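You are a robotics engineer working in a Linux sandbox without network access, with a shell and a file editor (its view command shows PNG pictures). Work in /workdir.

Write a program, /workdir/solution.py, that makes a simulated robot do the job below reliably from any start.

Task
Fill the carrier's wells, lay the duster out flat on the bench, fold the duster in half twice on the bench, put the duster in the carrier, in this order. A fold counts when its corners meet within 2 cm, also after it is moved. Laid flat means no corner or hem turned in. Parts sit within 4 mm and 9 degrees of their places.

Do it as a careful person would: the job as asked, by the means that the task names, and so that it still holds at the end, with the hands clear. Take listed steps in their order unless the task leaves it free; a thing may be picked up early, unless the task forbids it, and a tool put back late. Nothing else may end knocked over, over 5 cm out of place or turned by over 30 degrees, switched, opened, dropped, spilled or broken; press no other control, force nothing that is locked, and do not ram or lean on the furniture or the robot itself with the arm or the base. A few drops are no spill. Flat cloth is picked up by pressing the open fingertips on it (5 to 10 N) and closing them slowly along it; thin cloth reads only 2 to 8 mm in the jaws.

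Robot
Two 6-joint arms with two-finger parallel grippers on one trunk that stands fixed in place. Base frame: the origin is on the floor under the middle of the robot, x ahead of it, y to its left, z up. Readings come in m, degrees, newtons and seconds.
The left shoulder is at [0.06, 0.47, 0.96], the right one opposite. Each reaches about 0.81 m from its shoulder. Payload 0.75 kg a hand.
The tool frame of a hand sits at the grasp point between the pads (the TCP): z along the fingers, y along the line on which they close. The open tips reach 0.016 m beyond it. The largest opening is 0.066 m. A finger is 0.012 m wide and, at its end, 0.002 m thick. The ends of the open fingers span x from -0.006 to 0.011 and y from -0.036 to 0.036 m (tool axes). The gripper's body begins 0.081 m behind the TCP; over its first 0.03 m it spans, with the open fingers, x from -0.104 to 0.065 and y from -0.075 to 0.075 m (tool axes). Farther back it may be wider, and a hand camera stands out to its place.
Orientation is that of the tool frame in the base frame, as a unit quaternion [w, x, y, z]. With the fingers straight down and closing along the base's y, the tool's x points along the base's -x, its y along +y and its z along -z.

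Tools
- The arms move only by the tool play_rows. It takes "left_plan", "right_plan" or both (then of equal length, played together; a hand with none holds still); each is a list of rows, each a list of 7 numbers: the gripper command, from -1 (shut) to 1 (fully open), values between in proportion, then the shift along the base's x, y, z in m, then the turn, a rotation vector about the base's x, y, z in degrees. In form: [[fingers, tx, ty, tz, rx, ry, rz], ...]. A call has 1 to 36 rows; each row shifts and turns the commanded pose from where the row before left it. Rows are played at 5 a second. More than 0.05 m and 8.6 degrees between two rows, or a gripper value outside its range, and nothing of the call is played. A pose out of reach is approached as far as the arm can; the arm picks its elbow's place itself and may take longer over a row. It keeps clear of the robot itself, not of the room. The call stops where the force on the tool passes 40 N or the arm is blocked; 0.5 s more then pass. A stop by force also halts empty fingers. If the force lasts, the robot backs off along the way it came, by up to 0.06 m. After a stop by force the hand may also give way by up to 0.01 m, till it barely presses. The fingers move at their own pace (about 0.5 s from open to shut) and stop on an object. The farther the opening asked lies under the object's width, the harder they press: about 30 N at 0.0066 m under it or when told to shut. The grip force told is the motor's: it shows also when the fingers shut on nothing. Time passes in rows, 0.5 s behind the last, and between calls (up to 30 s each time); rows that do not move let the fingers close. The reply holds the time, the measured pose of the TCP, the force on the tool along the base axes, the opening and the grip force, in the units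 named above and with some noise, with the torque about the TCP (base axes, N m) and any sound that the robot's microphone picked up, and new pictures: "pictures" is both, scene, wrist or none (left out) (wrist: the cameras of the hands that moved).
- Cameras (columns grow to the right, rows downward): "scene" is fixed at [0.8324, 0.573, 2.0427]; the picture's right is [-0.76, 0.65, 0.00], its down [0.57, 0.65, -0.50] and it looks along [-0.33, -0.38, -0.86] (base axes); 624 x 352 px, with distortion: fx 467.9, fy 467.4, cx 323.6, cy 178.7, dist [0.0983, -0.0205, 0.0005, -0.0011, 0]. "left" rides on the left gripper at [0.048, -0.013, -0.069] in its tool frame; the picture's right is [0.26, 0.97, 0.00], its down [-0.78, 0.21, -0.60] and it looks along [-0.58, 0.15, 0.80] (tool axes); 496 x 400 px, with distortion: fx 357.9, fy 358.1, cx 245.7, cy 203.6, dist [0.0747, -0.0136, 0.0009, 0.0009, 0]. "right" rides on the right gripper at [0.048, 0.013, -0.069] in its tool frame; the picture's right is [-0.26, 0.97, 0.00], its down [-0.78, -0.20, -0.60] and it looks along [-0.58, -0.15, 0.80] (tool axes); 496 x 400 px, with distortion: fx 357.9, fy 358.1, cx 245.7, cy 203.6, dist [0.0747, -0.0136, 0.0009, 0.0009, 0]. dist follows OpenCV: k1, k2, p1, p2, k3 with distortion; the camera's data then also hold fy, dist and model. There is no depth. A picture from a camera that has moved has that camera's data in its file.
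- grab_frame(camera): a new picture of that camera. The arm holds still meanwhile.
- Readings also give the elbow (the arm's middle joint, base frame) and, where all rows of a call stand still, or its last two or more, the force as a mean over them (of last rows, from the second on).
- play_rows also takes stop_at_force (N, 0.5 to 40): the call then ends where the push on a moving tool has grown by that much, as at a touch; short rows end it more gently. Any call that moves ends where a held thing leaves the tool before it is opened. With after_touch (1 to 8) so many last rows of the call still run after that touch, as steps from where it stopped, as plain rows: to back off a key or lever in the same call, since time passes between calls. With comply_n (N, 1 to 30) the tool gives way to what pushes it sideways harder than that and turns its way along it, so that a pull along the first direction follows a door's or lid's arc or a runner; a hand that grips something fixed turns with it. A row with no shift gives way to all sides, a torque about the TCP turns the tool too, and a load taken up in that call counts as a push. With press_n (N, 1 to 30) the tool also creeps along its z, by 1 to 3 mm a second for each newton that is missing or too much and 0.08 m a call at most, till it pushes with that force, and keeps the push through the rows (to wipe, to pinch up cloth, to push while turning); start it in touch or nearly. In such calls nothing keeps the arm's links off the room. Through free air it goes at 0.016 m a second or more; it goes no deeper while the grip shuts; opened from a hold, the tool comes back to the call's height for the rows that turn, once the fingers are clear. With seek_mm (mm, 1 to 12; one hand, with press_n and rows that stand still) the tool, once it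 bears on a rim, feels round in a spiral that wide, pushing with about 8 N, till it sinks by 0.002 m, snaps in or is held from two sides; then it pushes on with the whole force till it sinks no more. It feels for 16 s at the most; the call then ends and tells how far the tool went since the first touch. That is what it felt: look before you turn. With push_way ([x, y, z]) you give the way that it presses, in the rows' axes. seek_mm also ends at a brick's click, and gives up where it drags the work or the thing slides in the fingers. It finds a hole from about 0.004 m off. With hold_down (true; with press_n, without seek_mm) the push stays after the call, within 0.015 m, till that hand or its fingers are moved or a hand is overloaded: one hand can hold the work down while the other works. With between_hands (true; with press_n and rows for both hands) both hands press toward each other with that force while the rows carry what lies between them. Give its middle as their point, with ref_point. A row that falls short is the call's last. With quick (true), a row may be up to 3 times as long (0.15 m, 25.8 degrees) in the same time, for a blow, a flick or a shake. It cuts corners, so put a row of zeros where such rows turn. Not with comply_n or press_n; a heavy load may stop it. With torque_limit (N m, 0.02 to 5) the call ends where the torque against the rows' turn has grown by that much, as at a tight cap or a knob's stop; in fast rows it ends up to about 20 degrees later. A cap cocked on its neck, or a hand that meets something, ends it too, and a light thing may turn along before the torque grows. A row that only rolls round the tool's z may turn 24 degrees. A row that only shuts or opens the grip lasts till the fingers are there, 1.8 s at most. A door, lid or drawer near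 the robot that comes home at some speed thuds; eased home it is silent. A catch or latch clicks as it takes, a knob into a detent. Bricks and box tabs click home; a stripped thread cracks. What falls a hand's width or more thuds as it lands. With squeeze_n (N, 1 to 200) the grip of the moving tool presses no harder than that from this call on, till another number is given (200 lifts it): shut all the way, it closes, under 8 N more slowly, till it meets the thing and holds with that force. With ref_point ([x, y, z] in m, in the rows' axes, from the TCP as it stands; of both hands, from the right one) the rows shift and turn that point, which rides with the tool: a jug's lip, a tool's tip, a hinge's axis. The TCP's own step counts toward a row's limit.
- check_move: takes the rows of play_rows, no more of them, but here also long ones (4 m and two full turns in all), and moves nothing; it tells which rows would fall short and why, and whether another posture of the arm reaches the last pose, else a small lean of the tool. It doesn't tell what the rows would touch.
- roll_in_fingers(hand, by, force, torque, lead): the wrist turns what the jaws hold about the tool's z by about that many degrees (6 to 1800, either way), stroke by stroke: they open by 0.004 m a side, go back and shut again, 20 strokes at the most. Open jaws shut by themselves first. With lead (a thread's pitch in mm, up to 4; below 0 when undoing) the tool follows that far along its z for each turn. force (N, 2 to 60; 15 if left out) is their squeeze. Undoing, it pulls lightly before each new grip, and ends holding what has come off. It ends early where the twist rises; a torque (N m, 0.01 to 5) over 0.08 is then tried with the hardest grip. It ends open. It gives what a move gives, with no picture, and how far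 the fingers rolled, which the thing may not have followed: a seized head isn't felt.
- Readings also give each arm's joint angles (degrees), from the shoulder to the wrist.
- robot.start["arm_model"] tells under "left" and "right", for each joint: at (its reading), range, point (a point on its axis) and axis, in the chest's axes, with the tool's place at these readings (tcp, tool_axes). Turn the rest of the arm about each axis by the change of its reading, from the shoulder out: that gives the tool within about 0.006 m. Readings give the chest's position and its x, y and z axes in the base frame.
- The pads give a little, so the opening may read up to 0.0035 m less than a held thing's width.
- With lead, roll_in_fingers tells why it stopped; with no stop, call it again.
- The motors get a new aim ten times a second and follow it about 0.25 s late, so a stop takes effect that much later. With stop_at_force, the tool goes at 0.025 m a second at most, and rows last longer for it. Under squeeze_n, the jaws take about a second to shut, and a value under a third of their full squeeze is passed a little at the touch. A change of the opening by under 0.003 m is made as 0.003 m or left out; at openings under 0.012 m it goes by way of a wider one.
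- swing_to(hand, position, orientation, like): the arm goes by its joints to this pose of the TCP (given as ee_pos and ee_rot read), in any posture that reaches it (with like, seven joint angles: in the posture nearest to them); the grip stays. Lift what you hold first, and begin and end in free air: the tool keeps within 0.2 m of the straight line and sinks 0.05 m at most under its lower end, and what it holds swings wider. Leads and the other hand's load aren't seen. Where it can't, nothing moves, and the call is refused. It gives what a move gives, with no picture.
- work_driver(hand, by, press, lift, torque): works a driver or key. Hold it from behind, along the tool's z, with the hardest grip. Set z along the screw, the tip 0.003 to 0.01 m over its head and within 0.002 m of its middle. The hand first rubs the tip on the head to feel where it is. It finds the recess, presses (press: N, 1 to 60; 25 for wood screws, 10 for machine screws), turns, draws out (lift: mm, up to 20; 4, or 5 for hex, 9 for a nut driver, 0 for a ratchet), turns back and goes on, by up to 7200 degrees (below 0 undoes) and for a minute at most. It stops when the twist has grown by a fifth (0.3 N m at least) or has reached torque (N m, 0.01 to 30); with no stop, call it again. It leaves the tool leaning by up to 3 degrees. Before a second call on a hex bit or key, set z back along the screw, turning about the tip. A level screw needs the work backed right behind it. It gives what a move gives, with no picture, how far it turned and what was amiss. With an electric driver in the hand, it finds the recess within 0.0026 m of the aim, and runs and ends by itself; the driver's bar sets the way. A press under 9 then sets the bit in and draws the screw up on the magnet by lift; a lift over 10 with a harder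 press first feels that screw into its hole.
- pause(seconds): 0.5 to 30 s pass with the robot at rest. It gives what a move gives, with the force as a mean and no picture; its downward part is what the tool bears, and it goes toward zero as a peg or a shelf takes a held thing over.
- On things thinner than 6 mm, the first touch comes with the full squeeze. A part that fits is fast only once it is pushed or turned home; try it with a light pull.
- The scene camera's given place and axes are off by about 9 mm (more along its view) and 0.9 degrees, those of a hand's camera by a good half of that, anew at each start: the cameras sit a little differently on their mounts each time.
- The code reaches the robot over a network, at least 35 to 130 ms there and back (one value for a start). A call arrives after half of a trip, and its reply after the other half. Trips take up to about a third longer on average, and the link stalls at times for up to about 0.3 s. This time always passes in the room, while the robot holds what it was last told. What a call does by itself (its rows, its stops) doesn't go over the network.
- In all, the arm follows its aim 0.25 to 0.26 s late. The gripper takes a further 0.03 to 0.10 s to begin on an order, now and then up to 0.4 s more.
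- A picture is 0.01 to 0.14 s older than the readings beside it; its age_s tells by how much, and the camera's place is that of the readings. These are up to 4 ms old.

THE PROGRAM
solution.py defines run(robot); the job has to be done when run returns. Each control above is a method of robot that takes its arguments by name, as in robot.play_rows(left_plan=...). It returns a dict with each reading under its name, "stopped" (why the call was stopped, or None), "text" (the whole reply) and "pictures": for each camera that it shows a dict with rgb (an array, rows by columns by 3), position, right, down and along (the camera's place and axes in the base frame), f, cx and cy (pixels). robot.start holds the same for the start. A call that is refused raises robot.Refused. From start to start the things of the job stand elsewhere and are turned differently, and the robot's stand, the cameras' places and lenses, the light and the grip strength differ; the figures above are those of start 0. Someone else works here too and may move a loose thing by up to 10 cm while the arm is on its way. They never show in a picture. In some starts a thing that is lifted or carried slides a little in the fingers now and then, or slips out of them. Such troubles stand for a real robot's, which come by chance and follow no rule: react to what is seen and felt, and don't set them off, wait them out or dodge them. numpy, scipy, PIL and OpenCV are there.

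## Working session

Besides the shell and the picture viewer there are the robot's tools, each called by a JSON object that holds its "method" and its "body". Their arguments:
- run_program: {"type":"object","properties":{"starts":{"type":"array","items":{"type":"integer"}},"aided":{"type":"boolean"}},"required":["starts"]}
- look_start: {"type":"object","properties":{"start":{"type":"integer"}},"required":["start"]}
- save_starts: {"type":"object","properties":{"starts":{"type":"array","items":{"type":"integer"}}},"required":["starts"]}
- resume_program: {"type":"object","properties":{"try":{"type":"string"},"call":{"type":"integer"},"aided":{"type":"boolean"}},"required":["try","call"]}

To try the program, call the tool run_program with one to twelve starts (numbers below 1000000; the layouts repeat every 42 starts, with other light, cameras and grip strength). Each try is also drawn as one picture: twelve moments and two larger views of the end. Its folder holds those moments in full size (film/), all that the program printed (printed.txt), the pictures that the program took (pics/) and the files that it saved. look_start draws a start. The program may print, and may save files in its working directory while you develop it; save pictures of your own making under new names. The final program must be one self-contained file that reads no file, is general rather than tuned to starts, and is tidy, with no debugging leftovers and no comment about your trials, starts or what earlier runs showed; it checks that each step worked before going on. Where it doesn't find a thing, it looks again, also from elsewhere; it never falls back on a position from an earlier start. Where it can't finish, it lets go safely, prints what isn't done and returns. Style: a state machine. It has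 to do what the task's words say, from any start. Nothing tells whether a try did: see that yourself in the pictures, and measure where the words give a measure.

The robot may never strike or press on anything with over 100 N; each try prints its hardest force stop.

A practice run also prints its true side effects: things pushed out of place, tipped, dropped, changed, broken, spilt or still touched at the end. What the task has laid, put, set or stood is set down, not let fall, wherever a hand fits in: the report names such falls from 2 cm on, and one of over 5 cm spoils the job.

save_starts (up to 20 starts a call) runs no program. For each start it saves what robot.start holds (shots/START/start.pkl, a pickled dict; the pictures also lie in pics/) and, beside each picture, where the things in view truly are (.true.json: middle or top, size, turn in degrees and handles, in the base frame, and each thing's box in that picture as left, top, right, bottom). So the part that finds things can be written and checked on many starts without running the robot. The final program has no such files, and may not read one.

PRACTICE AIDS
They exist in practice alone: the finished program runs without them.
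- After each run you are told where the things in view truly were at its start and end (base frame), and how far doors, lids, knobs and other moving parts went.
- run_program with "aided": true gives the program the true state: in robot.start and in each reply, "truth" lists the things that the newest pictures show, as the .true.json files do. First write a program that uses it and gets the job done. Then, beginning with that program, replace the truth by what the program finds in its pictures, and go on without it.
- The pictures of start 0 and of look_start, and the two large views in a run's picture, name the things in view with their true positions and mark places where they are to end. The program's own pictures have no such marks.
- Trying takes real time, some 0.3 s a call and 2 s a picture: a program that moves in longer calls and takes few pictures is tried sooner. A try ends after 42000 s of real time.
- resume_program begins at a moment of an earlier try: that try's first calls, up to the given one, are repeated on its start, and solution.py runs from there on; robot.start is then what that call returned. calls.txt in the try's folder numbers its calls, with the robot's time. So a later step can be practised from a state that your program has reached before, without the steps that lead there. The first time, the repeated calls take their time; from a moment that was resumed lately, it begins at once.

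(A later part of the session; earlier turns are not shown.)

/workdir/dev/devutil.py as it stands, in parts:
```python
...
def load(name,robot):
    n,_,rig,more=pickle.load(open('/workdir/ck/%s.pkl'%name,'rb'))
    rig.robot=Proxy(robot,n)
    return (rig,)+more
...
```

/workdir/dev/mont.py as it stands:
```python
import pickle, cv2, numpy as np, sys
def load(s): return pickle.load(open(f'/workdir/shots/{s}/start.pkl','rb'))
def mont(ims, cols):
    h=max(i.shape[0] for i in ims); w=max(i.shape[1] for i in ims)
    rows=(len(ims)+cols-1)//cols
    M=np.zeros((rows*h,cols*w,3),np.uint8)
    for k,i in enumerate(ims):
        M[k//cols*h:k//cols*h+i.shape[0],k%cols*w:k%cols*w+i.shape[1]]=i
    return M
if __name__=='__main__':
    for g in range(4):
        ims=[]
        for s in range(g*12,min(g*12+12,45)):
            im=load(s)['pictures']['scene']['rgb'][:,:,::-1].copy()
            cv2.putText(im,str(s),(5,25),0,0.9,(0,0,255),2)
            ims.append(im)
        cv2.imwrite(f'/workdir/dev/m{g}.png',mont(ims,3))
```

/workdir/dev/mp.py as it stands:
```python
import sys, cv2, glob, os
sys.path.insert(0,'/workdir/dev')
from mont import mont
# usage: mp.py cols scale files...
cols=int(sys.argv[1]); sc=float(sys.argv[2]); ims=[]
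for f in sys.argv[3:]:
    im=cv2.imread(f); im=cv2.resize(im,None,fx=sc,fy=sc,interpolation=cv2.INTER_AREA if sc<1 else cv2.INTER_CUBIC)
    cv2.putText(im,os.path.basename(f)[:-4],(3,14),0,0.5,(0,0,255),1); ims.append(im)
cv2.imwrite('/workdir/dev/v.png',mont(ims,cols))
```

{"method": "run_program", "body": {"starts": [0,32,2,3,4,6,7,9]}}

```text
start 0: the program ran to its end; ended at 402 s after 256 calls; force stops 0; side effects: none; picture: runs/063_start0/film.png
truly, at the start (base frame, m): screen spray middle [0.606, -0.273, 0.796], turned -85.0 degrees; contact cleaner middle [0.595, -0.143, 0.791], turned -85.0 degrees; dusting brush middle [0.585, -0.019, 0.784], turned -85.0 degrees; heat paste middle [0.612, -0.338, 0.767], turned -85.0 degrees; solder dispenser middle [0.601, -0.208, 0.775], turned -85.0 degrees; fuse pack middle [0.59, -0.079, 0.77], turned -85.0 degrees; duster middle [0.475, 0.264, 0.761], its own corners [[0.448, 0.268, 0.741], [0.4, 0.195, 0.761], [0.602, 0.248, 0.741], [0.502, 0.373, 0.742]], 24% lying open; bench top [0.594, -0.098, 0.74], turned -85.0 degrees; carrier top [0.409, -0.129, 0.744], turned -85.0 degrees; folded blue t-shirt middle [0.522, -0.591, 0.769], turned -84.0 degrees; folded blue t-shirt middle [0.529, -0.597, 0.749], turned -87.0 degrees
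truly, at the end (base frame, m): screen spray middle [0.606, -0.273, 0.796], turned -85.0 degrees; contact cleaner middle [0.595, -0.143, 0.791], turned -85.0 degrees; dusting brush middle [0.585, -0.019, 0.784], turned -85.0 degrees; heat paste middle [0.429, -0.335, 0.767], turned -81.0 degrees; solder dispenser middle [0.601, -0.208, 0.775], turned -85.0 degrees; fuse pack middle [0.59, -0.079, 0.77], turned -85.0 degrees; duster middle [0.475, 0.264, 0.761], its own corners [[0.448, 0.268, 0.741], [0.4, 0.195, 0.761], [0.602, 0.248, 0.741], [0.502, 0.373, 0.742]], 24% lying open; bench top [0.594, -0.098, 0.74], turned -85.0 degrees; carrier top [0.408, -0.129, 0.744], turned -86.0 degrees; blue plug middle [0.261, 0.661, 0.746], turned -85.0 degrees; blue lead middle [0.391, 0.671, 0.743]; folded blue t-shirt middle [0.522, -0.591, 0.769], turned -84.0 degrees; folded blue t-shirt middle [0.529, -0.597, 0.749], turned -87.0 degrees; white plug middle [0.253, 0.716, 0.746], turned -85.0 degrees; white lead middle [0.387, 0.726, 0.743]; yellow plug middle [0.257, 0.771, 0.746], turned -85.0 degrees

start 32: the program ran to its end; ended at 367 s after 240 calls; force stops 0; side effects: none; picture: runs/063_start32/film.png
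truly, at the start (base frame, m): screen spray middle [0.593, -0.278, 0.796], turned -91.0 degrees; contact cleaner middle [0.596, -0.148, 0.791], turned -91.0 degrees; dusting brush middle [0.598, -0.023, 0.784], turned -91.0 degrees; heat paste middle [0.592, -0.343, 0.767], turned -91.0 degrees; solder dispenser middle [0.594, -0.213, 0.775], turned -91.0 degrees; fuse pack middle [0.597, -0.083, 0.77], turned -91.0 degrees; duster middle [0.523, 0.249, 0.761], its own corners [[0.498, 0.258, 0.741], [0.439, 0.193, 0.761], [0.647, 0.215, 0.741], [0.566, 0.353, 0.742]], 24% lying open; carrier top [0.399, -0.129, 0.744], turned -94.0 degrees; house-call carrier middle [0.394, -0.194, 0.757], turned -94.0 degrees; long steel tray middle [0.595, -0.183, 0.746], turned -91.0 degrees
truly, at the end (base frame, m): screen spray middle [0.593, -0.278, 0.796], turned -91.0 degrees; contact cleaner middle [0.596, -0.148, 0.791], turned -91.0 degrees; dusting brush middle [0.598, -0.023, 0.784], turned -91.0 degrees; heat paste middle [0.389, -0.337, 0.767], turned -124.0 degrees; solder dispenser middle [0.594, -0.213, 0.775], turned -91.0 degrees; fuse pack middle [0.597, -0.083, 0.77], turned -91.0 degrees; duster middle [0.523, 0.249, 0.761], its own corners [[0.498, 0.258, 0.741], [0.439, 0.193, 0.761], [0.647, 0.215, 0.741], [0.566, 0.353, 0.742]], 24% lying open; bench top [0.587, -0.127, 0.74], turned -94.0 degrees; carrier top [0.398, -0.13, 0.744], turned -94.0 degrees; folded blue t-shirt middle [0.442, -0.602, 0.769], turned -93.0 degrees; folded blue t-shirt middle [0.448, -0.61, 0.749], turned -95.0 degrees; blue plug middle [0.371, 0.674, 0.746], turned -94.0 degrees; white plug middle [0.371, 0.73, 0.746], turned -94.0 degrees; blue lead middle [0.502, 0.664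, 0.743]; yellow plug middle [0.383, 0.784, 0.746], turned -94.0 degrees; white lead middle [0.505, 0.719, 0.743]

start 2: the program ran to its end; ended at 347 s after 219 calls; force stops 0; side effects: none; picture: runs/063_start2/film.png
truly, at the start (base frame, m): screen spray middle [0.577, -0.402, 0.796], turned -94.0 degrees; contact cleaner middle [0.586, -0.273, 0.791], turned -94.0 degrees; dusting brush middle [0.594, -0.148, 0.784], turned -94.0 degrees; heat paste middle [0.573, -0.467, 0.767], turned -94.0 degrees; solder dispenser middle [0.582, -0.337, 0.775], turned -94.0 degrees; fuse pack middle [0.59, -0.208, 0.77], turned -94.0 degrees; duster middle [0.523, 0.147, 0.761], its own corners [[0.498, 0.156, 0.741], [0.438, 0.092, 0.761], [0.646, 0.11, 0.741], [0.568, 0.249, 0.742]], 24% lying open; carrier top [0.392, -0.229, 0.744], turned -95.0 degrees; folded blue t-shirt middle [0.426, -0.703, 0.769], turned -94.0 degrees; folded blue t-shirt middle [0.432, -0.711, 0.749], turned -96.0 degrees
truly, at the end (base frame, m): screen spray middle [0.577, -0.402, 0.796], turned -94.0 degrees; contact cleaner middle [0.586, -0.273, 0.791], turned -94.0 degrees; dusting brush middle [0.594, -0.148, 0.784], turned -94.0 degrees; heat paste middle [0.378, -0.437, 0.767], turned -110.0 degrees; solder dispenser middle [0.582, -0.337, 0.775], turned -94.0 degrees; fuse pack middle [0.59, -0.208, 0.77], turned -94.0 degrees; duster middle [0.523, 0.147, 0.761], its own corners [[0.498, 0.156, 0.741], [0.438, 0.092, 0.761], [0.646, 0.11, 0.741], [0.568, 0.249, 0.742]], 24% lying open; bench top [0.58, -0.23, 0.74], turned -95.0 degrees; carrier top [0.391, -0.23, 0.744], turned -95.0 degrees; blue plug middle [0.379, 0.575, 0.746], turned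 -95.0 degrees; white plug middle [0.381, 0.63, 0.746], turned -95.0 degrees; folded blue t-shirt middle [0.426, -0.703, 0.769], turned -94.0 degrees; house-call carrier middle [0.386, -0.294, 0.757], turned -95.0 degrees; yellow plug middle [0.394, 0.684, 0.746], turned -95.0 degrees; folded blue t-shirt middle [0.432, -0.711, 0.749], turned -96.0 degrees; blue lead middle [0.51, 0.562, 0.743]

start 3: the program ran to its end; ended at 369 s after 238 calls; force stops 0; side effects: none; picture: runs/063_start3/film.png
truly, at the start (base frame, m): screen spray middle [0.518, -0.439, 0.796], turned -95.0 degrees; contact cleaner middle [0.529, -0.309, 0.791], turned -95.0 degrees; dusting brush middle [0.539, -0.185, 0.784], turned -95.0 degrees; heat paste middle [0.512, -0.504, 0.767], turned -95.0 degrees; solder dispenser middle [0.523, -0.374, 0.775], turned -95.0 degrees; fuse pack middle [0.534, -0.245, 0.77], turned -95.0 degrees; duster middle [0.478, 0.112, 0.761], its own corners [[0.453, 0.121, 0.741], [0.393, 0.057, 0.761], [0.601, 0.076, 0.741], [0.523, 0.215, 0.742]], 24% lying open; bench top [0.535, -0.265, 0.74], turned -95.0 degrees; carrier top [0.347, -0.264, 0.744], turned -95.0 degrees; long steel tray middle [0.526, -0.344, 0.746], turned -95.0 degrees; house-call carrier middle [0.342, -0.329, 0.757], turned -95.0 degrees
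truly, at the end (base frame, m): screen spray middle [0.518, -0.439, 0.796], turned -95.0 degrees; contact cleaner middle [0.529, -0.309, 0.791], turned -95.0 degrees; dusting brush middle [0.539, -0.185, 0.784], turned -95.0 degrees; heat paste middle [0.333, -0.471, 0.767], turned -91.0 degrees; solder dispenser middle [0.523, -0.374, 0.775], turned -95.0 degrees; fuse pack middle [0.534, -0.245, 0.77], turned -95.0 degrees; duster middle [0.478, 0.112, 0.761], its own corners [[0.453, 0.121, 0.741], [0.393, 0.057, 0.761], [0.601, 0.076, 0.741], [0.523, 0.215, 0.742]], 24% lying open; bench top [0.535, -0.265, 0.74], turned -95.0 degrees; carrier top [0.347, -0.264, 0.744], turned -95.0 degrees; blue plug middle [0.334, 0.54, 0.746], turned -95.0 degrees; house-call carrier middle [0.341, -0.329, 0.757], turned -95.0 degrees; folded blue t-shirt middle [0.382, -0.738, 0.769], turned -94.0 degrees; folded blue t-shirt middle [0.388, -0.746, 0.749], turned -96.0 degrees; long steel tray middle [0.526, -0.344, 0.746], turned -95.0 degrees

start 4: the program ran to its end; ended at 636 s after 409 calls; force stops 1, the hardest at 41 N; side effects: none; picture: runs/063_start4/film.png
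truly, at the start (base frame, m): screen spray middle [0.566, -0.35, 0.796], turned -93.0 degrees; contact cleaner middle [0.574, -0.22, 0.791], turned -93.0 degrees; dusting brush middle [0.581, -0.095, 0.784], turned -93.0 degrees; heat paste middle [0.562, -0.415, 0.767], turned -93.0 degrees; solder dispenser middle [0.57, -0.285, 0.775], turned -93.0 degrees; fuse pack middle [0.578, -0.155, 0.77], turned -93.0 degrees; duster middle [0.5, 0.22, 0.761], its own corners [[0.475, 0.227, 0.741], [0.417, 0.161, 0.761], [0.624, 0.187, 0.741], [0.542, 0.324, 0.742]], 24% lying open; bench top [0.57, -0.155, 0.74], turned -93.0 degrees; carrier top [0.382, -0.161, 0.744], turned -93.0 degrees; folded blue t-shirt middle [0.434, -0.634, 0.769], turned -92.0 degrees; folded blue t-shirt middle [0.44, -0.641, 0.749], turned -94.0 degrees
truly, at the end (base frame, m): screen spray middle [0.443, -0.312, 0.796], turned -47.0 degrees; contact cleaner middle [0.439, -0.376, 0.791], turned -108.0 degrees; dusting brush middle [0.374, -0.309, 0.784], turned -128.0 degrees; heat paste middle [0.366, -0.373, 0.777], turned -114.0 degrees; solder dispenser middle [0.304, -0.305, 0.775], turned -74.0 degrees; fuse pack middle [0.302, -0.367, 0.77], turned -93.0 degrees; duster middle [0.5, 0.22, 0.761], its own corners [[0.475, 0.227, 0.741], [0.417, 0.161, 0.761], [0.624, 0.187, 0.741], [0.542, 0.324, 0.742]], 24% lying open; bench top [0.57, -0.155, 0.74], turned -93.0 degrees; carrier top [0.379, -0.164, 0.744], turned -93.0 degrees; folded blue t-shirt middle [0.434, -0.634, 0.769], turned -92.0 degrees; folded blue t-shirt middle [0.44, -0.641, 0.749], turned -94.0 degrees; house-call carrier middle [0.375, -0.229, 0.757], turned -93.0 degrees

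start 6: the program ran to its end; ended at 270 s after 117 calls; force stops 0; side effects: none; picture: runs/063_start6/film.png
truly, at the start (base frame, m): screen spray middle [0.598, -0.337, 0.796], turned -90.0 degrees; contact cleaner middle [0.599, -0.207, 0.791], turned -90.0 degrees; dusting brush middle [0.599, -0.082, 0.784], turned -90.0 degrees; heat paste middle [0.598, -0.402, 0.767], turned -90.0 degrees; solder dispenser middle [0.599, -0.272, 0.775], turned -90.0 degrees; fuse pack middle [0.599, -0.142, 0.77], turned -90.0 degrees; duster middle [0.522, 0.198, 0.761], its own corners [[0.497, 0.206, 0.741], [0.438, 0.141, 0.761], [0.646, 0.164, 0.741], [0.565, 0.301, 0.742]], 24% lying open; carrier top [0.398, -0.181, 0.744], turned -94.0 degrees; folded blue t-shirt middle [0.442, -0.654, 0.769], turned -92.0 degrees; folded blue t-shirt middle [0.448, -0.662, 0.749], turned -95.0 degrees
truly, at the end (base frame, m): screen spray middle [0.598, -0.337, 0.796], turned -90.0 degrees; contact cleaner middle [0.599, -0.207, 0.791], turned -90.0 degrees; dusting brush middle [0.599, -0.082, 0.784], turned -90.0 degrees; heat paste middle [0.598, -0.402, 0.767], turned -90.0 degrees; solder dispenser middle [0.599, -0.272, 0.775], turned -90.0 degrees; fuse pack middle [0.599, -0.142, 0.77], turned -90.0 degrees; duster middle [0.522, 0.198, 0.761], its own corners [[0.497, 0.206, 0.741], [0.438, 0.141, 0.761], [0.646, 0.164, 0.741], [0.565, 0.301, 0.742]], 24% lying open; bench top [0.586, -0.178, 0.74], turned -94.0 degrees; carrier top [0.398, -0.181, 0.744], turned -94.0 degrees; folded blue t-shirt middle [0.442, -0.654, 0.769], turned -92.0 degrees; folded blue t-shirt middle [0.448, -0.662, 0.749], turned -95.0 degrees; house-call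 carrier middle [0.394, -0.246, 0.757], turned -94.0 degrees

start 7: the program ran to its end; ended at 367 s after 245 calls; force stops 0; side effects: none; picture: runs/063_start7/film.png
truly, at the start (base frame, m): screen spray middle [0.597, -0.363, 0.796], turned -90.0 degrees; contact cleaner middle [0.598, -0.233, 0.791], turned -90.0 degrees; dusting brush middle [0.599, -0.108, 0.784], turned -90.0 degrees; heat paste middle [0.596, -0.428, 0.767], turned -90.0 degrees; solder dispenser middle [0.597, -0.298, 0.775], turned -90.0 degrees; fuse pack middle [0.598, -0.168, 0.77], turned -90.0 degrees; duster middle [0.518, 0.173, 0.761], its own corners [[0.492, 0.181, 0.741], [0.434, 0.116, 0.761], [0.642, 0.14, 0.741], [0.56, 0.277, 0.742]], 24% lying open; carrier top [0.397, -0.207, 0.744], turned -93.0 degrees; house-call carrier middle [0.394, -0.271, 0.757], turned -93.0 degrees; long steel tray middle [0.598, -0.268, 0.746], turned -90.0 degrees; folded blue t-shirt middle [0.445, -0.679, 0.769], turned -92.0 degrees; folded blue t-shirt middle [0.451, -0.687, 0.749], turned -95.0 degrees
truly, at the end (base frame, m): screen spray middle [0.597, -0.363, 0.796], turned -90.0 degrees; contact cleaner middle [0.598, -0.233, 0.791], turned -90.0 degrees; dusting brush middle [0.599, -0.108, 0.784], turned -90.0 degrees; heat paste middle [0.387, -0.413, 0.767], turned -117.0 degrees; solder dispenser middle [0.597, -0.298, 0.775], turned -90.0 degrees; fuse pack middle [0.598, -0.168, 0.77], turned -90.0 degrees; duster middle [0.518, 0.173, 0.761], its own corners [[0.492, 0.181, 0.741], [0.434, 0.116, 0.761], [0.642, 0.14, 0.741], [0.56, 0.277, 0.742]], 24% lying open; bench top [0.585, -0.202, 0.74], turned -93.0 degrees; carrier top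 [0.396, -0.206, 0.744], turned -94.0 degrees; blue plug middle [0.362, 0.597, 0.746], turned -93.0 degrees; folded blue t-shirt middle [0.445, -0.679, 0.769], turned -92.0 degrees; folded blue t-shirt middle [0.451, -0.687, 0.749], turned -95.0 degrees; blue lead middle [0.492, 0.588, 0.743]; house-call carrier middle [0.392, -0.271, 0.757], turned -94.0 degrees

start 9: the program ran to its end; ended at 430 s after 253 calls; force stops 0; side effects: none; picture: runs/063_start9/film.png
truly, at the start (base frame, m): screen spray middle [0.525, -0.404, 0.796], turned -94.0 degrees; contact cleaner middle [0.535, -0.275, 0.791], turned -94.0 degrees; dusting brush middle [0.544, -0.15, 0.784], turned -94.0 degrees; heat paste middle [0.52, -0.469, 0.767], turned -94.0 degrees; solder dispenser middle [0.53, -0.34, 0.775], turned -94.0 degrees; fuse pack middle [0.54, -0.21, 0.77], turned -94.0 degrees; duster middle [0.48, 0.147, 0.761], its own corners [[0.455, 0.155, 0.741], [0.396, 0.09, 0.761], [0.603, 0.111, 0.741], [0.524, 0.25, 0.742]], 24% lying open; bench top [0.541, -0.23, 0.74], turned -94.0 degrees; carrier top [0.353, -0.231, 0.744], turned -94.0 degrees; house-call carrier middle [0.348, -0.296, 0.757], turned -94.0 degrees; long steel tray middle [0.532, -0.31, 0.746], turned -94.0 degrees
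truly, at the end (base frame, m): screen spray middle [0.525, -0.404, 0.796], turned -94.0 degrees; contact cleaner middle [0.535, -0.275, 0.791], turned -94.0 degrees; dusting brush middle [0.544, -0.15, 0.784], turned -94.0 degrees; heat paste middle [0.342, -0.439, 0.767], turned -140.0 degrees; solder dispenser middle [0.53, -0.34, 0.775], turned -94.0 degrees; fuse pack middle [0.54, -0.21, 0.77], turned -94.0 degrees; duster middle [0.48, 0.147, 0.761], its own corners [[0.455, 0.155, 0.741], [0.396, 0.09, 0.761], [0.603, 0.111, 0.741], [0.524, 0.25, 0.742]], 24% lying open; bench top [0.541, -0.23, 0.74], turned -94.0 degrees; carrier top [0.352, -0.231, 0.744], turned -94.0 degrees; blue plug middle [0.331, 0.573, 0.746], turned -94.0 degrees; folded blue t-shirt middle [0.392, -0.705, 0.769], turned -93.0 degrees; house-call carrier middle [0.347, -0.296, 0.757], turned -94.0 degrees; folded blue t-shirt middle [0.398, -0.712, 0.749], turned -96.0 degrees; long steel tray middle [0.532, -0.31, 0.746], turned -94.0 degrees
```

```bash
cd /workdir; for d in runs/063_*; do echo == $d; grep -E "^[a-z_]+: |stopped|reach" $d/log.txt; done; cat runs/063_start0/log.txt
```

```text
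== runs/063_start0
check_part: the heat paste is not seen in its well
check_part: the heat paste is not seen in its well
take_part: the heat paste is no longer where it was seen
check_part: the heat paste is not seen in its well
   #177 play_rows t=281.4 stopped: stopped in row 4 (right hand): the force on the tool changed by as much as was asked; the 
check_part: the heat paste is not seen in its well
take_part: the heat paste is no longer where it was seen
take_part: the heat paste is no longer where it was seen
take_part: the heat paste is no longer where it was seen
take_part: the heat paste is no longer where it was seen
take_part: the heat paste is no longer where it was seen
== runs/063_start2
check_part: the heat paste is not seen in its well
check_part: the heat paste is not seen in its well
take_part: the heat paste is no longer where it was seen
check_part: the heat paste is not seen in its well
take_part: the heat paste is no longer where it was seen
take_part: the heat paste is no longer where it was seen
take_part: the heat paste is no longer where it was seen
take_part: the heat paste is no longer where it was seen
take_part: the heat paste is no longer where it was seen
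== runs/063_start3
check_part: the heat paste is not seen in its well
check_part: the heat paste is not seen in its well
check_part: the heat paste is not seen in its well
check_part: the heat paste is not seen in its well
   #194 play_rows t=303.5 stopped: stopped in row 4 (right hand): the force on the tool changed by as much as was asked; the 
check_part: the heat paste is not seen in its well
check_part: the heat paste is not seen in its well
== runs/063_start32
check_part: the heat paste is not seen in its well
check_part: the heat paste is not seen in its well
check_part: the heat paste is not seen in its well
check_part: the heat paste is not seen in its well
check_part: the heat paste is not seen in its well
check_part: the heat paste is not seen in its well
== runs/063_start4
check_part: the heat paste is not seen in its well
check_part: the heat paste is not seen in its well
   #120 play_rows t=192.5 stopped: stopped in row 1 (right hand): the held thing left the tool; the commanded pose is now the
   #126 play_rows t=198.5 stopped: stopped in row 2 (right hand): the force on the tool passed its limit at 41 N (the reading
   #127 play_rows t=199.9 stopped: stopped in row 3 (right hand): the force on the tool changed by as much as was asked; the 
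place_part: the heat paste slipped out of the fingers
   #177 play_rows t=284.5 stopped: stopped in row 4 (right hand): the force on the tool changed by as much as was asked; the 
   #180 play_rows t=302.9 stopped: stopped in row 8 (right hand): it sank and bears again, or is held from two sides; the com
   #223 play_rows t=360.2 stopped: stopped in row 4 (right hand): the force on the tool changed by as much as was asked; the 
   #271 play_rows t=428.9 stopped: stopped in row 4 (right hand): the force on the tool changed by as much as was asked; the 
   #282 play_rows t=458.1 stopped: stopped in row 4 (right hand): the force on the tool changed by as much as was asked; the 
   #284 play_rows t=469.3 stopped: stopped in row 8 (right hand): it sank and bears again, or is held from two sides; the com
take_part: the heat paste is not found
take_part: the heat paste is not found
take_part: the heat paste is not found
take_part: the heat paste is not found
take_part: the heat paste is not found
take_part: the heat paste is not found
== runs/063_start6
take_part: the heat paste is no longer where it was seen
take_part: the heat paste is no longer where it was seen
take_part: the heat paste is no longer where it was seen
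take_part: the heat paste is no longer where it was seen
take_part: the heat paste is no longer where it was seen
take_part: the heat paste is no longer where it was seen
== runs/063_start7
check_part: the heat paste is not seen in its well
check_part: the heat paste is not seen in its well
check_part: the heat paste is not seen in its well
check_part: the heat paste is not seen in its well
check_part: the heat paste is not seen in its well
check_part: the heat paste is not seen in its well
== runs/063_start9
check_part: the heat paste is not seen in its well
check_part: the heat paste is not seen in its well
check_part: the heat paste is not seen in its well
check_part: the heat paste is not seen in its well
check_part: the heat paste is not seen in its well
   #244 play_rows t=414.9 stopped: stopped in row 4 (right hand): the force on the tool changed by as much as was asked; the 
check_part: the heat paste is not seen in its well
heat paste cost 0.66 lean 16 score 0.47 [ 0.6139 -0.3397  0.7425] False
   near 0.83 [-0.0099  0.3737  2.8022]
   in hand 0.97 [-0.1 -0.3 -0.7  0.7 -0.4 -1.4] 0.0473
   in hand 0.92 [-0.2  0.  -0.5  0.1  0.3 -0.4] 0.0473
   down [0.1469 0.5997 0.4971]
   seated 0.60 0.00 4.2 mm
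   seated 0.45 0.07 4.7 mm
check_part: the heat paste is not seen in its well
heat paste cost 0.53 lean -0 score 0.36 [ 0.4315 -0.3358  0.742 ] False
   near 0.82 [-0.0237 -0.1813  1.5232]
   in hand 1.00 [ 0.6 -0.3  0.1 -0.8 -0.9 -2.2] 0.0473
   in hand 0.97 [ 0.1 -0.3 -0.5 -0.   0.1 -0.3] 0.0473
   down [ 0.4062  0.2851 -0.0976]
   seated 0.64 0.00 2.8 mm
   seated 0.51 0.07 5.0 mm
check_part: the heat paste is not seen in its well
take_part: the heat paste is no longer where it was seen
heat paste cost 0.53 lean 0 score 0.33 [ 0.4319 -0.3358  0.742 ] False
   near 0.85 [-0.14    0.1148  1.3323]
   in hand 0.98 [ 0.6 -0.2  0.5 -1.  -0.6 -1.3] 0.0476
   in hand 0.94 [ 0.2 -0.1  0.9  0.2 -0.6  0.1] 0.0476
   down [-1.3424 -1.5497 -0.0242]
   seated 0.74 0.00 4.2 mm
   seated 0.49 0.00 6.0 mm
check_part: the heat paste is not seen in its well
heat paste cost 0.54 lean 0 score 0.52 [ 0.4298 -0.3372  0.7419] False
   near 0.78 [0.0721 0.3329 1.2689]
   in hand 0.94 [ 1.1 -0.4  0.2 -0.6 -1.1 -2.3] 0.0473
   in hand 0.94 [ 0.2  0.  -0.8  0.1  0.1 -0.2] 0.0473
   #177 play_rows t=281.4 stopped: stopped in row 4 (right hand): the force on the tool changed by as much as was asked; the 
   down [ 0.0842  0.0456 -0.4968]
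   seated 0.68 0.00 3.4 mm
   seated 0.55 0.07 4.2 mm
check_part: the heat paste is not seen in its well
take_part: the heat paste is no longer where it was seen
take_part: the heat paste is no longer where it was seen
take_part: the heat paste is no longer where it was seen
take_part: the heat paste is no longer where it was seen
take_part: the heat paste is no longer where it was seen
```

```bash
cd /workdir; df -h . | tail -1; du -sh runs; sed -n '17,200p' runs/063_start4/log.txt | cut -c1-110 | head -62; python3 - <<'E'
import glob,json,os
f=sorted(glob.glob('/workdir/runs/063_start4/pics/*right.json')); t=[json.load(open(x)).get('time_s',json.load(open(x)).get('time')) for x in f]
k=[x[:-4]+'png' for x,u in zip(f,t) if u and 188<u<240][:5]
g=sorted(glob.glob('/workdir/runs/063_start6/pics/*right.png'))[-1:]+sorted(glob.glob('/workdir/runs/063_start7/pics/*right.png'))[-2:]
os.system('python3 /workdir/dev/mp.py 4 0.8 '+' '.join(k+g))
E
```

```text
/dev/vda        252G  3.4G   78G   5% /
799M	runs
heat paste cost 0.55 lean 0 score 0.35 [ 0.3806 -0.3649  0.7413] False
   near 0.89 [-0.6271  0.2925  1.383 ]
   in hand 0.98 [ 0.4 -0.   0.3 -0.8  0.1 -2.2] 0.0475
   #120 play_rows t=192.5 stopped: stopped in row 1 (right hand): the held thing left the tool; the commanded 
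   in hand 0.31 [-3.7 31.4  1.8 34.6  5.3 -0.8] 0.0
   #126 play_rows t=198.5 stopped: stopped in row 2 (right hand): the force on the tool passed its limit at 41
   #127 play_rows t=199.9 stopped: stopped in row 3 (right hand): the force on the tool changed by as much as 
   down [-0.837   9.569  29.4486]
place_part: the heat paste slipped out of the fingers
contact cleaner cost 0.19 lean 8 score 0.51 [ 0.5785 -0.2164  0.7439] False
   near 0.88 [-0.7966 -0.4225  1.6494]
   in hand 0.95 [-0.2 -0.5  0.2 -0.3  0.2  0.1] 0.0403
   in hand 0.92 [ 0.2  0.2  0.8  0.2  0.2 -0. ] 0.0403
   #177 play_rows t=284.5 stopped: stopped in row 4 (right hand): the force on the tool changed by as much as 
   #180 play_rows t=302.9 stopped: stopped in row 8 (right hand): it sank and bears again, or is held from two
   down [ 5.6748 -1.3145 -2.7197]
   seated 0.77 0.54 4.8 mm
screen spray cost 0.19 lean 0 score 0.77 [ 0.5697 -0.3462  0.7424] False
   near 0.94 [-0.1664  0.392   2.1675]
   in hand 0.90 [ 0.1 -0.4  0.9 -3.9 -0.1 -3.9] 0.0333
   in hand 0.85 [-0.1  0.1 -0.2  0.4  0.1 -0.4] 0.0333
   down [ 0.6619 -1.2315  0.4966]
   seated 0.60 0.80 4.0 mm
dusting brush cost 0.76 lean 32 score 0.72 [ 0.5862 -0.0914  0.7449] False
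   near 0.93 [-2.415  -1.2377  2.3469]
   in hand 0.89 [ 0.6 -0.8  0.2  0.7 -0.2  1.3] 0.0248
   in hand 0.90 [-0.1  0.4 -0.1  0.2  0.6 -0. ] 0.0248
   #223 play_rows t=360.2 stopped: stopped in row 4 (right hand): the force on the tool changed by as much as 
   down [ 5.5636 -0.8857 -1.8042]
   seated 0.63 0.65 2.8 mm
solder dispenser cost 0.02 lean 0 score 0.52 [ 0.5741 -0.2815  0.743 ] False
   near 0.74 [-0.1727  0.4342  2.2776]
   in hand 0.98 [ 0.3 -0.3  0.2 -1.2 -0.6 -0.5] 0.0218
   in hand 0.89 [-0.3  0.2  0.2  0.7  0.5 -0.9] 0.0218
   down [-0.2767 -0.2027  0.6933]
   seated 0.84 0.46 3.0 mm
fuse pack cost 1.05 lean 24 score 0.66 [ 0.5844 -0.1516  0.7441] False
   near 0.98 [-0.7979 -0.9391  1.349 ]
   in hand 1.00 [ 0.8 -0.8  0.3 -2.3 -0.9 -0.9] 0.0413
   in hand 1.00 [ 0.3  0.1  0.1  0.1  0.3 -0.1] 0.0413
   #271 play_rows t=428.9 stopped: stopped in row 4 (right hand): the force on the tool changed by as much as 
   down [-0.5497 -0.3923 12.4849]
   in hand 0.88 [ 0.6 13.  -0.3  4.7 -0.1 -8.9] 0.0413
   in hand 1.00 [-0.5  1.2  0.1  0.5  0.3 -0.1] 0.0413
   #282 play_rows t=458.1 stopped: stopped in row 4 (right hand): the force on the tool changed by as much as 
   #284 play_rows t=469.3 stopped: stopped in row 8 (right hand): it sank and bears again, or is held from two
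   down [ 0.8696  5.7351 -1.9528]
   seated 0.57 0.59 3.0 mm
take_part: the heat paste is not found
take_part: the heat paste is not found
take_part: the heat paste is not found
take_part: the heat paste is not found
take_part: the heat paste is not found
take_part: the heat paste is not found
```

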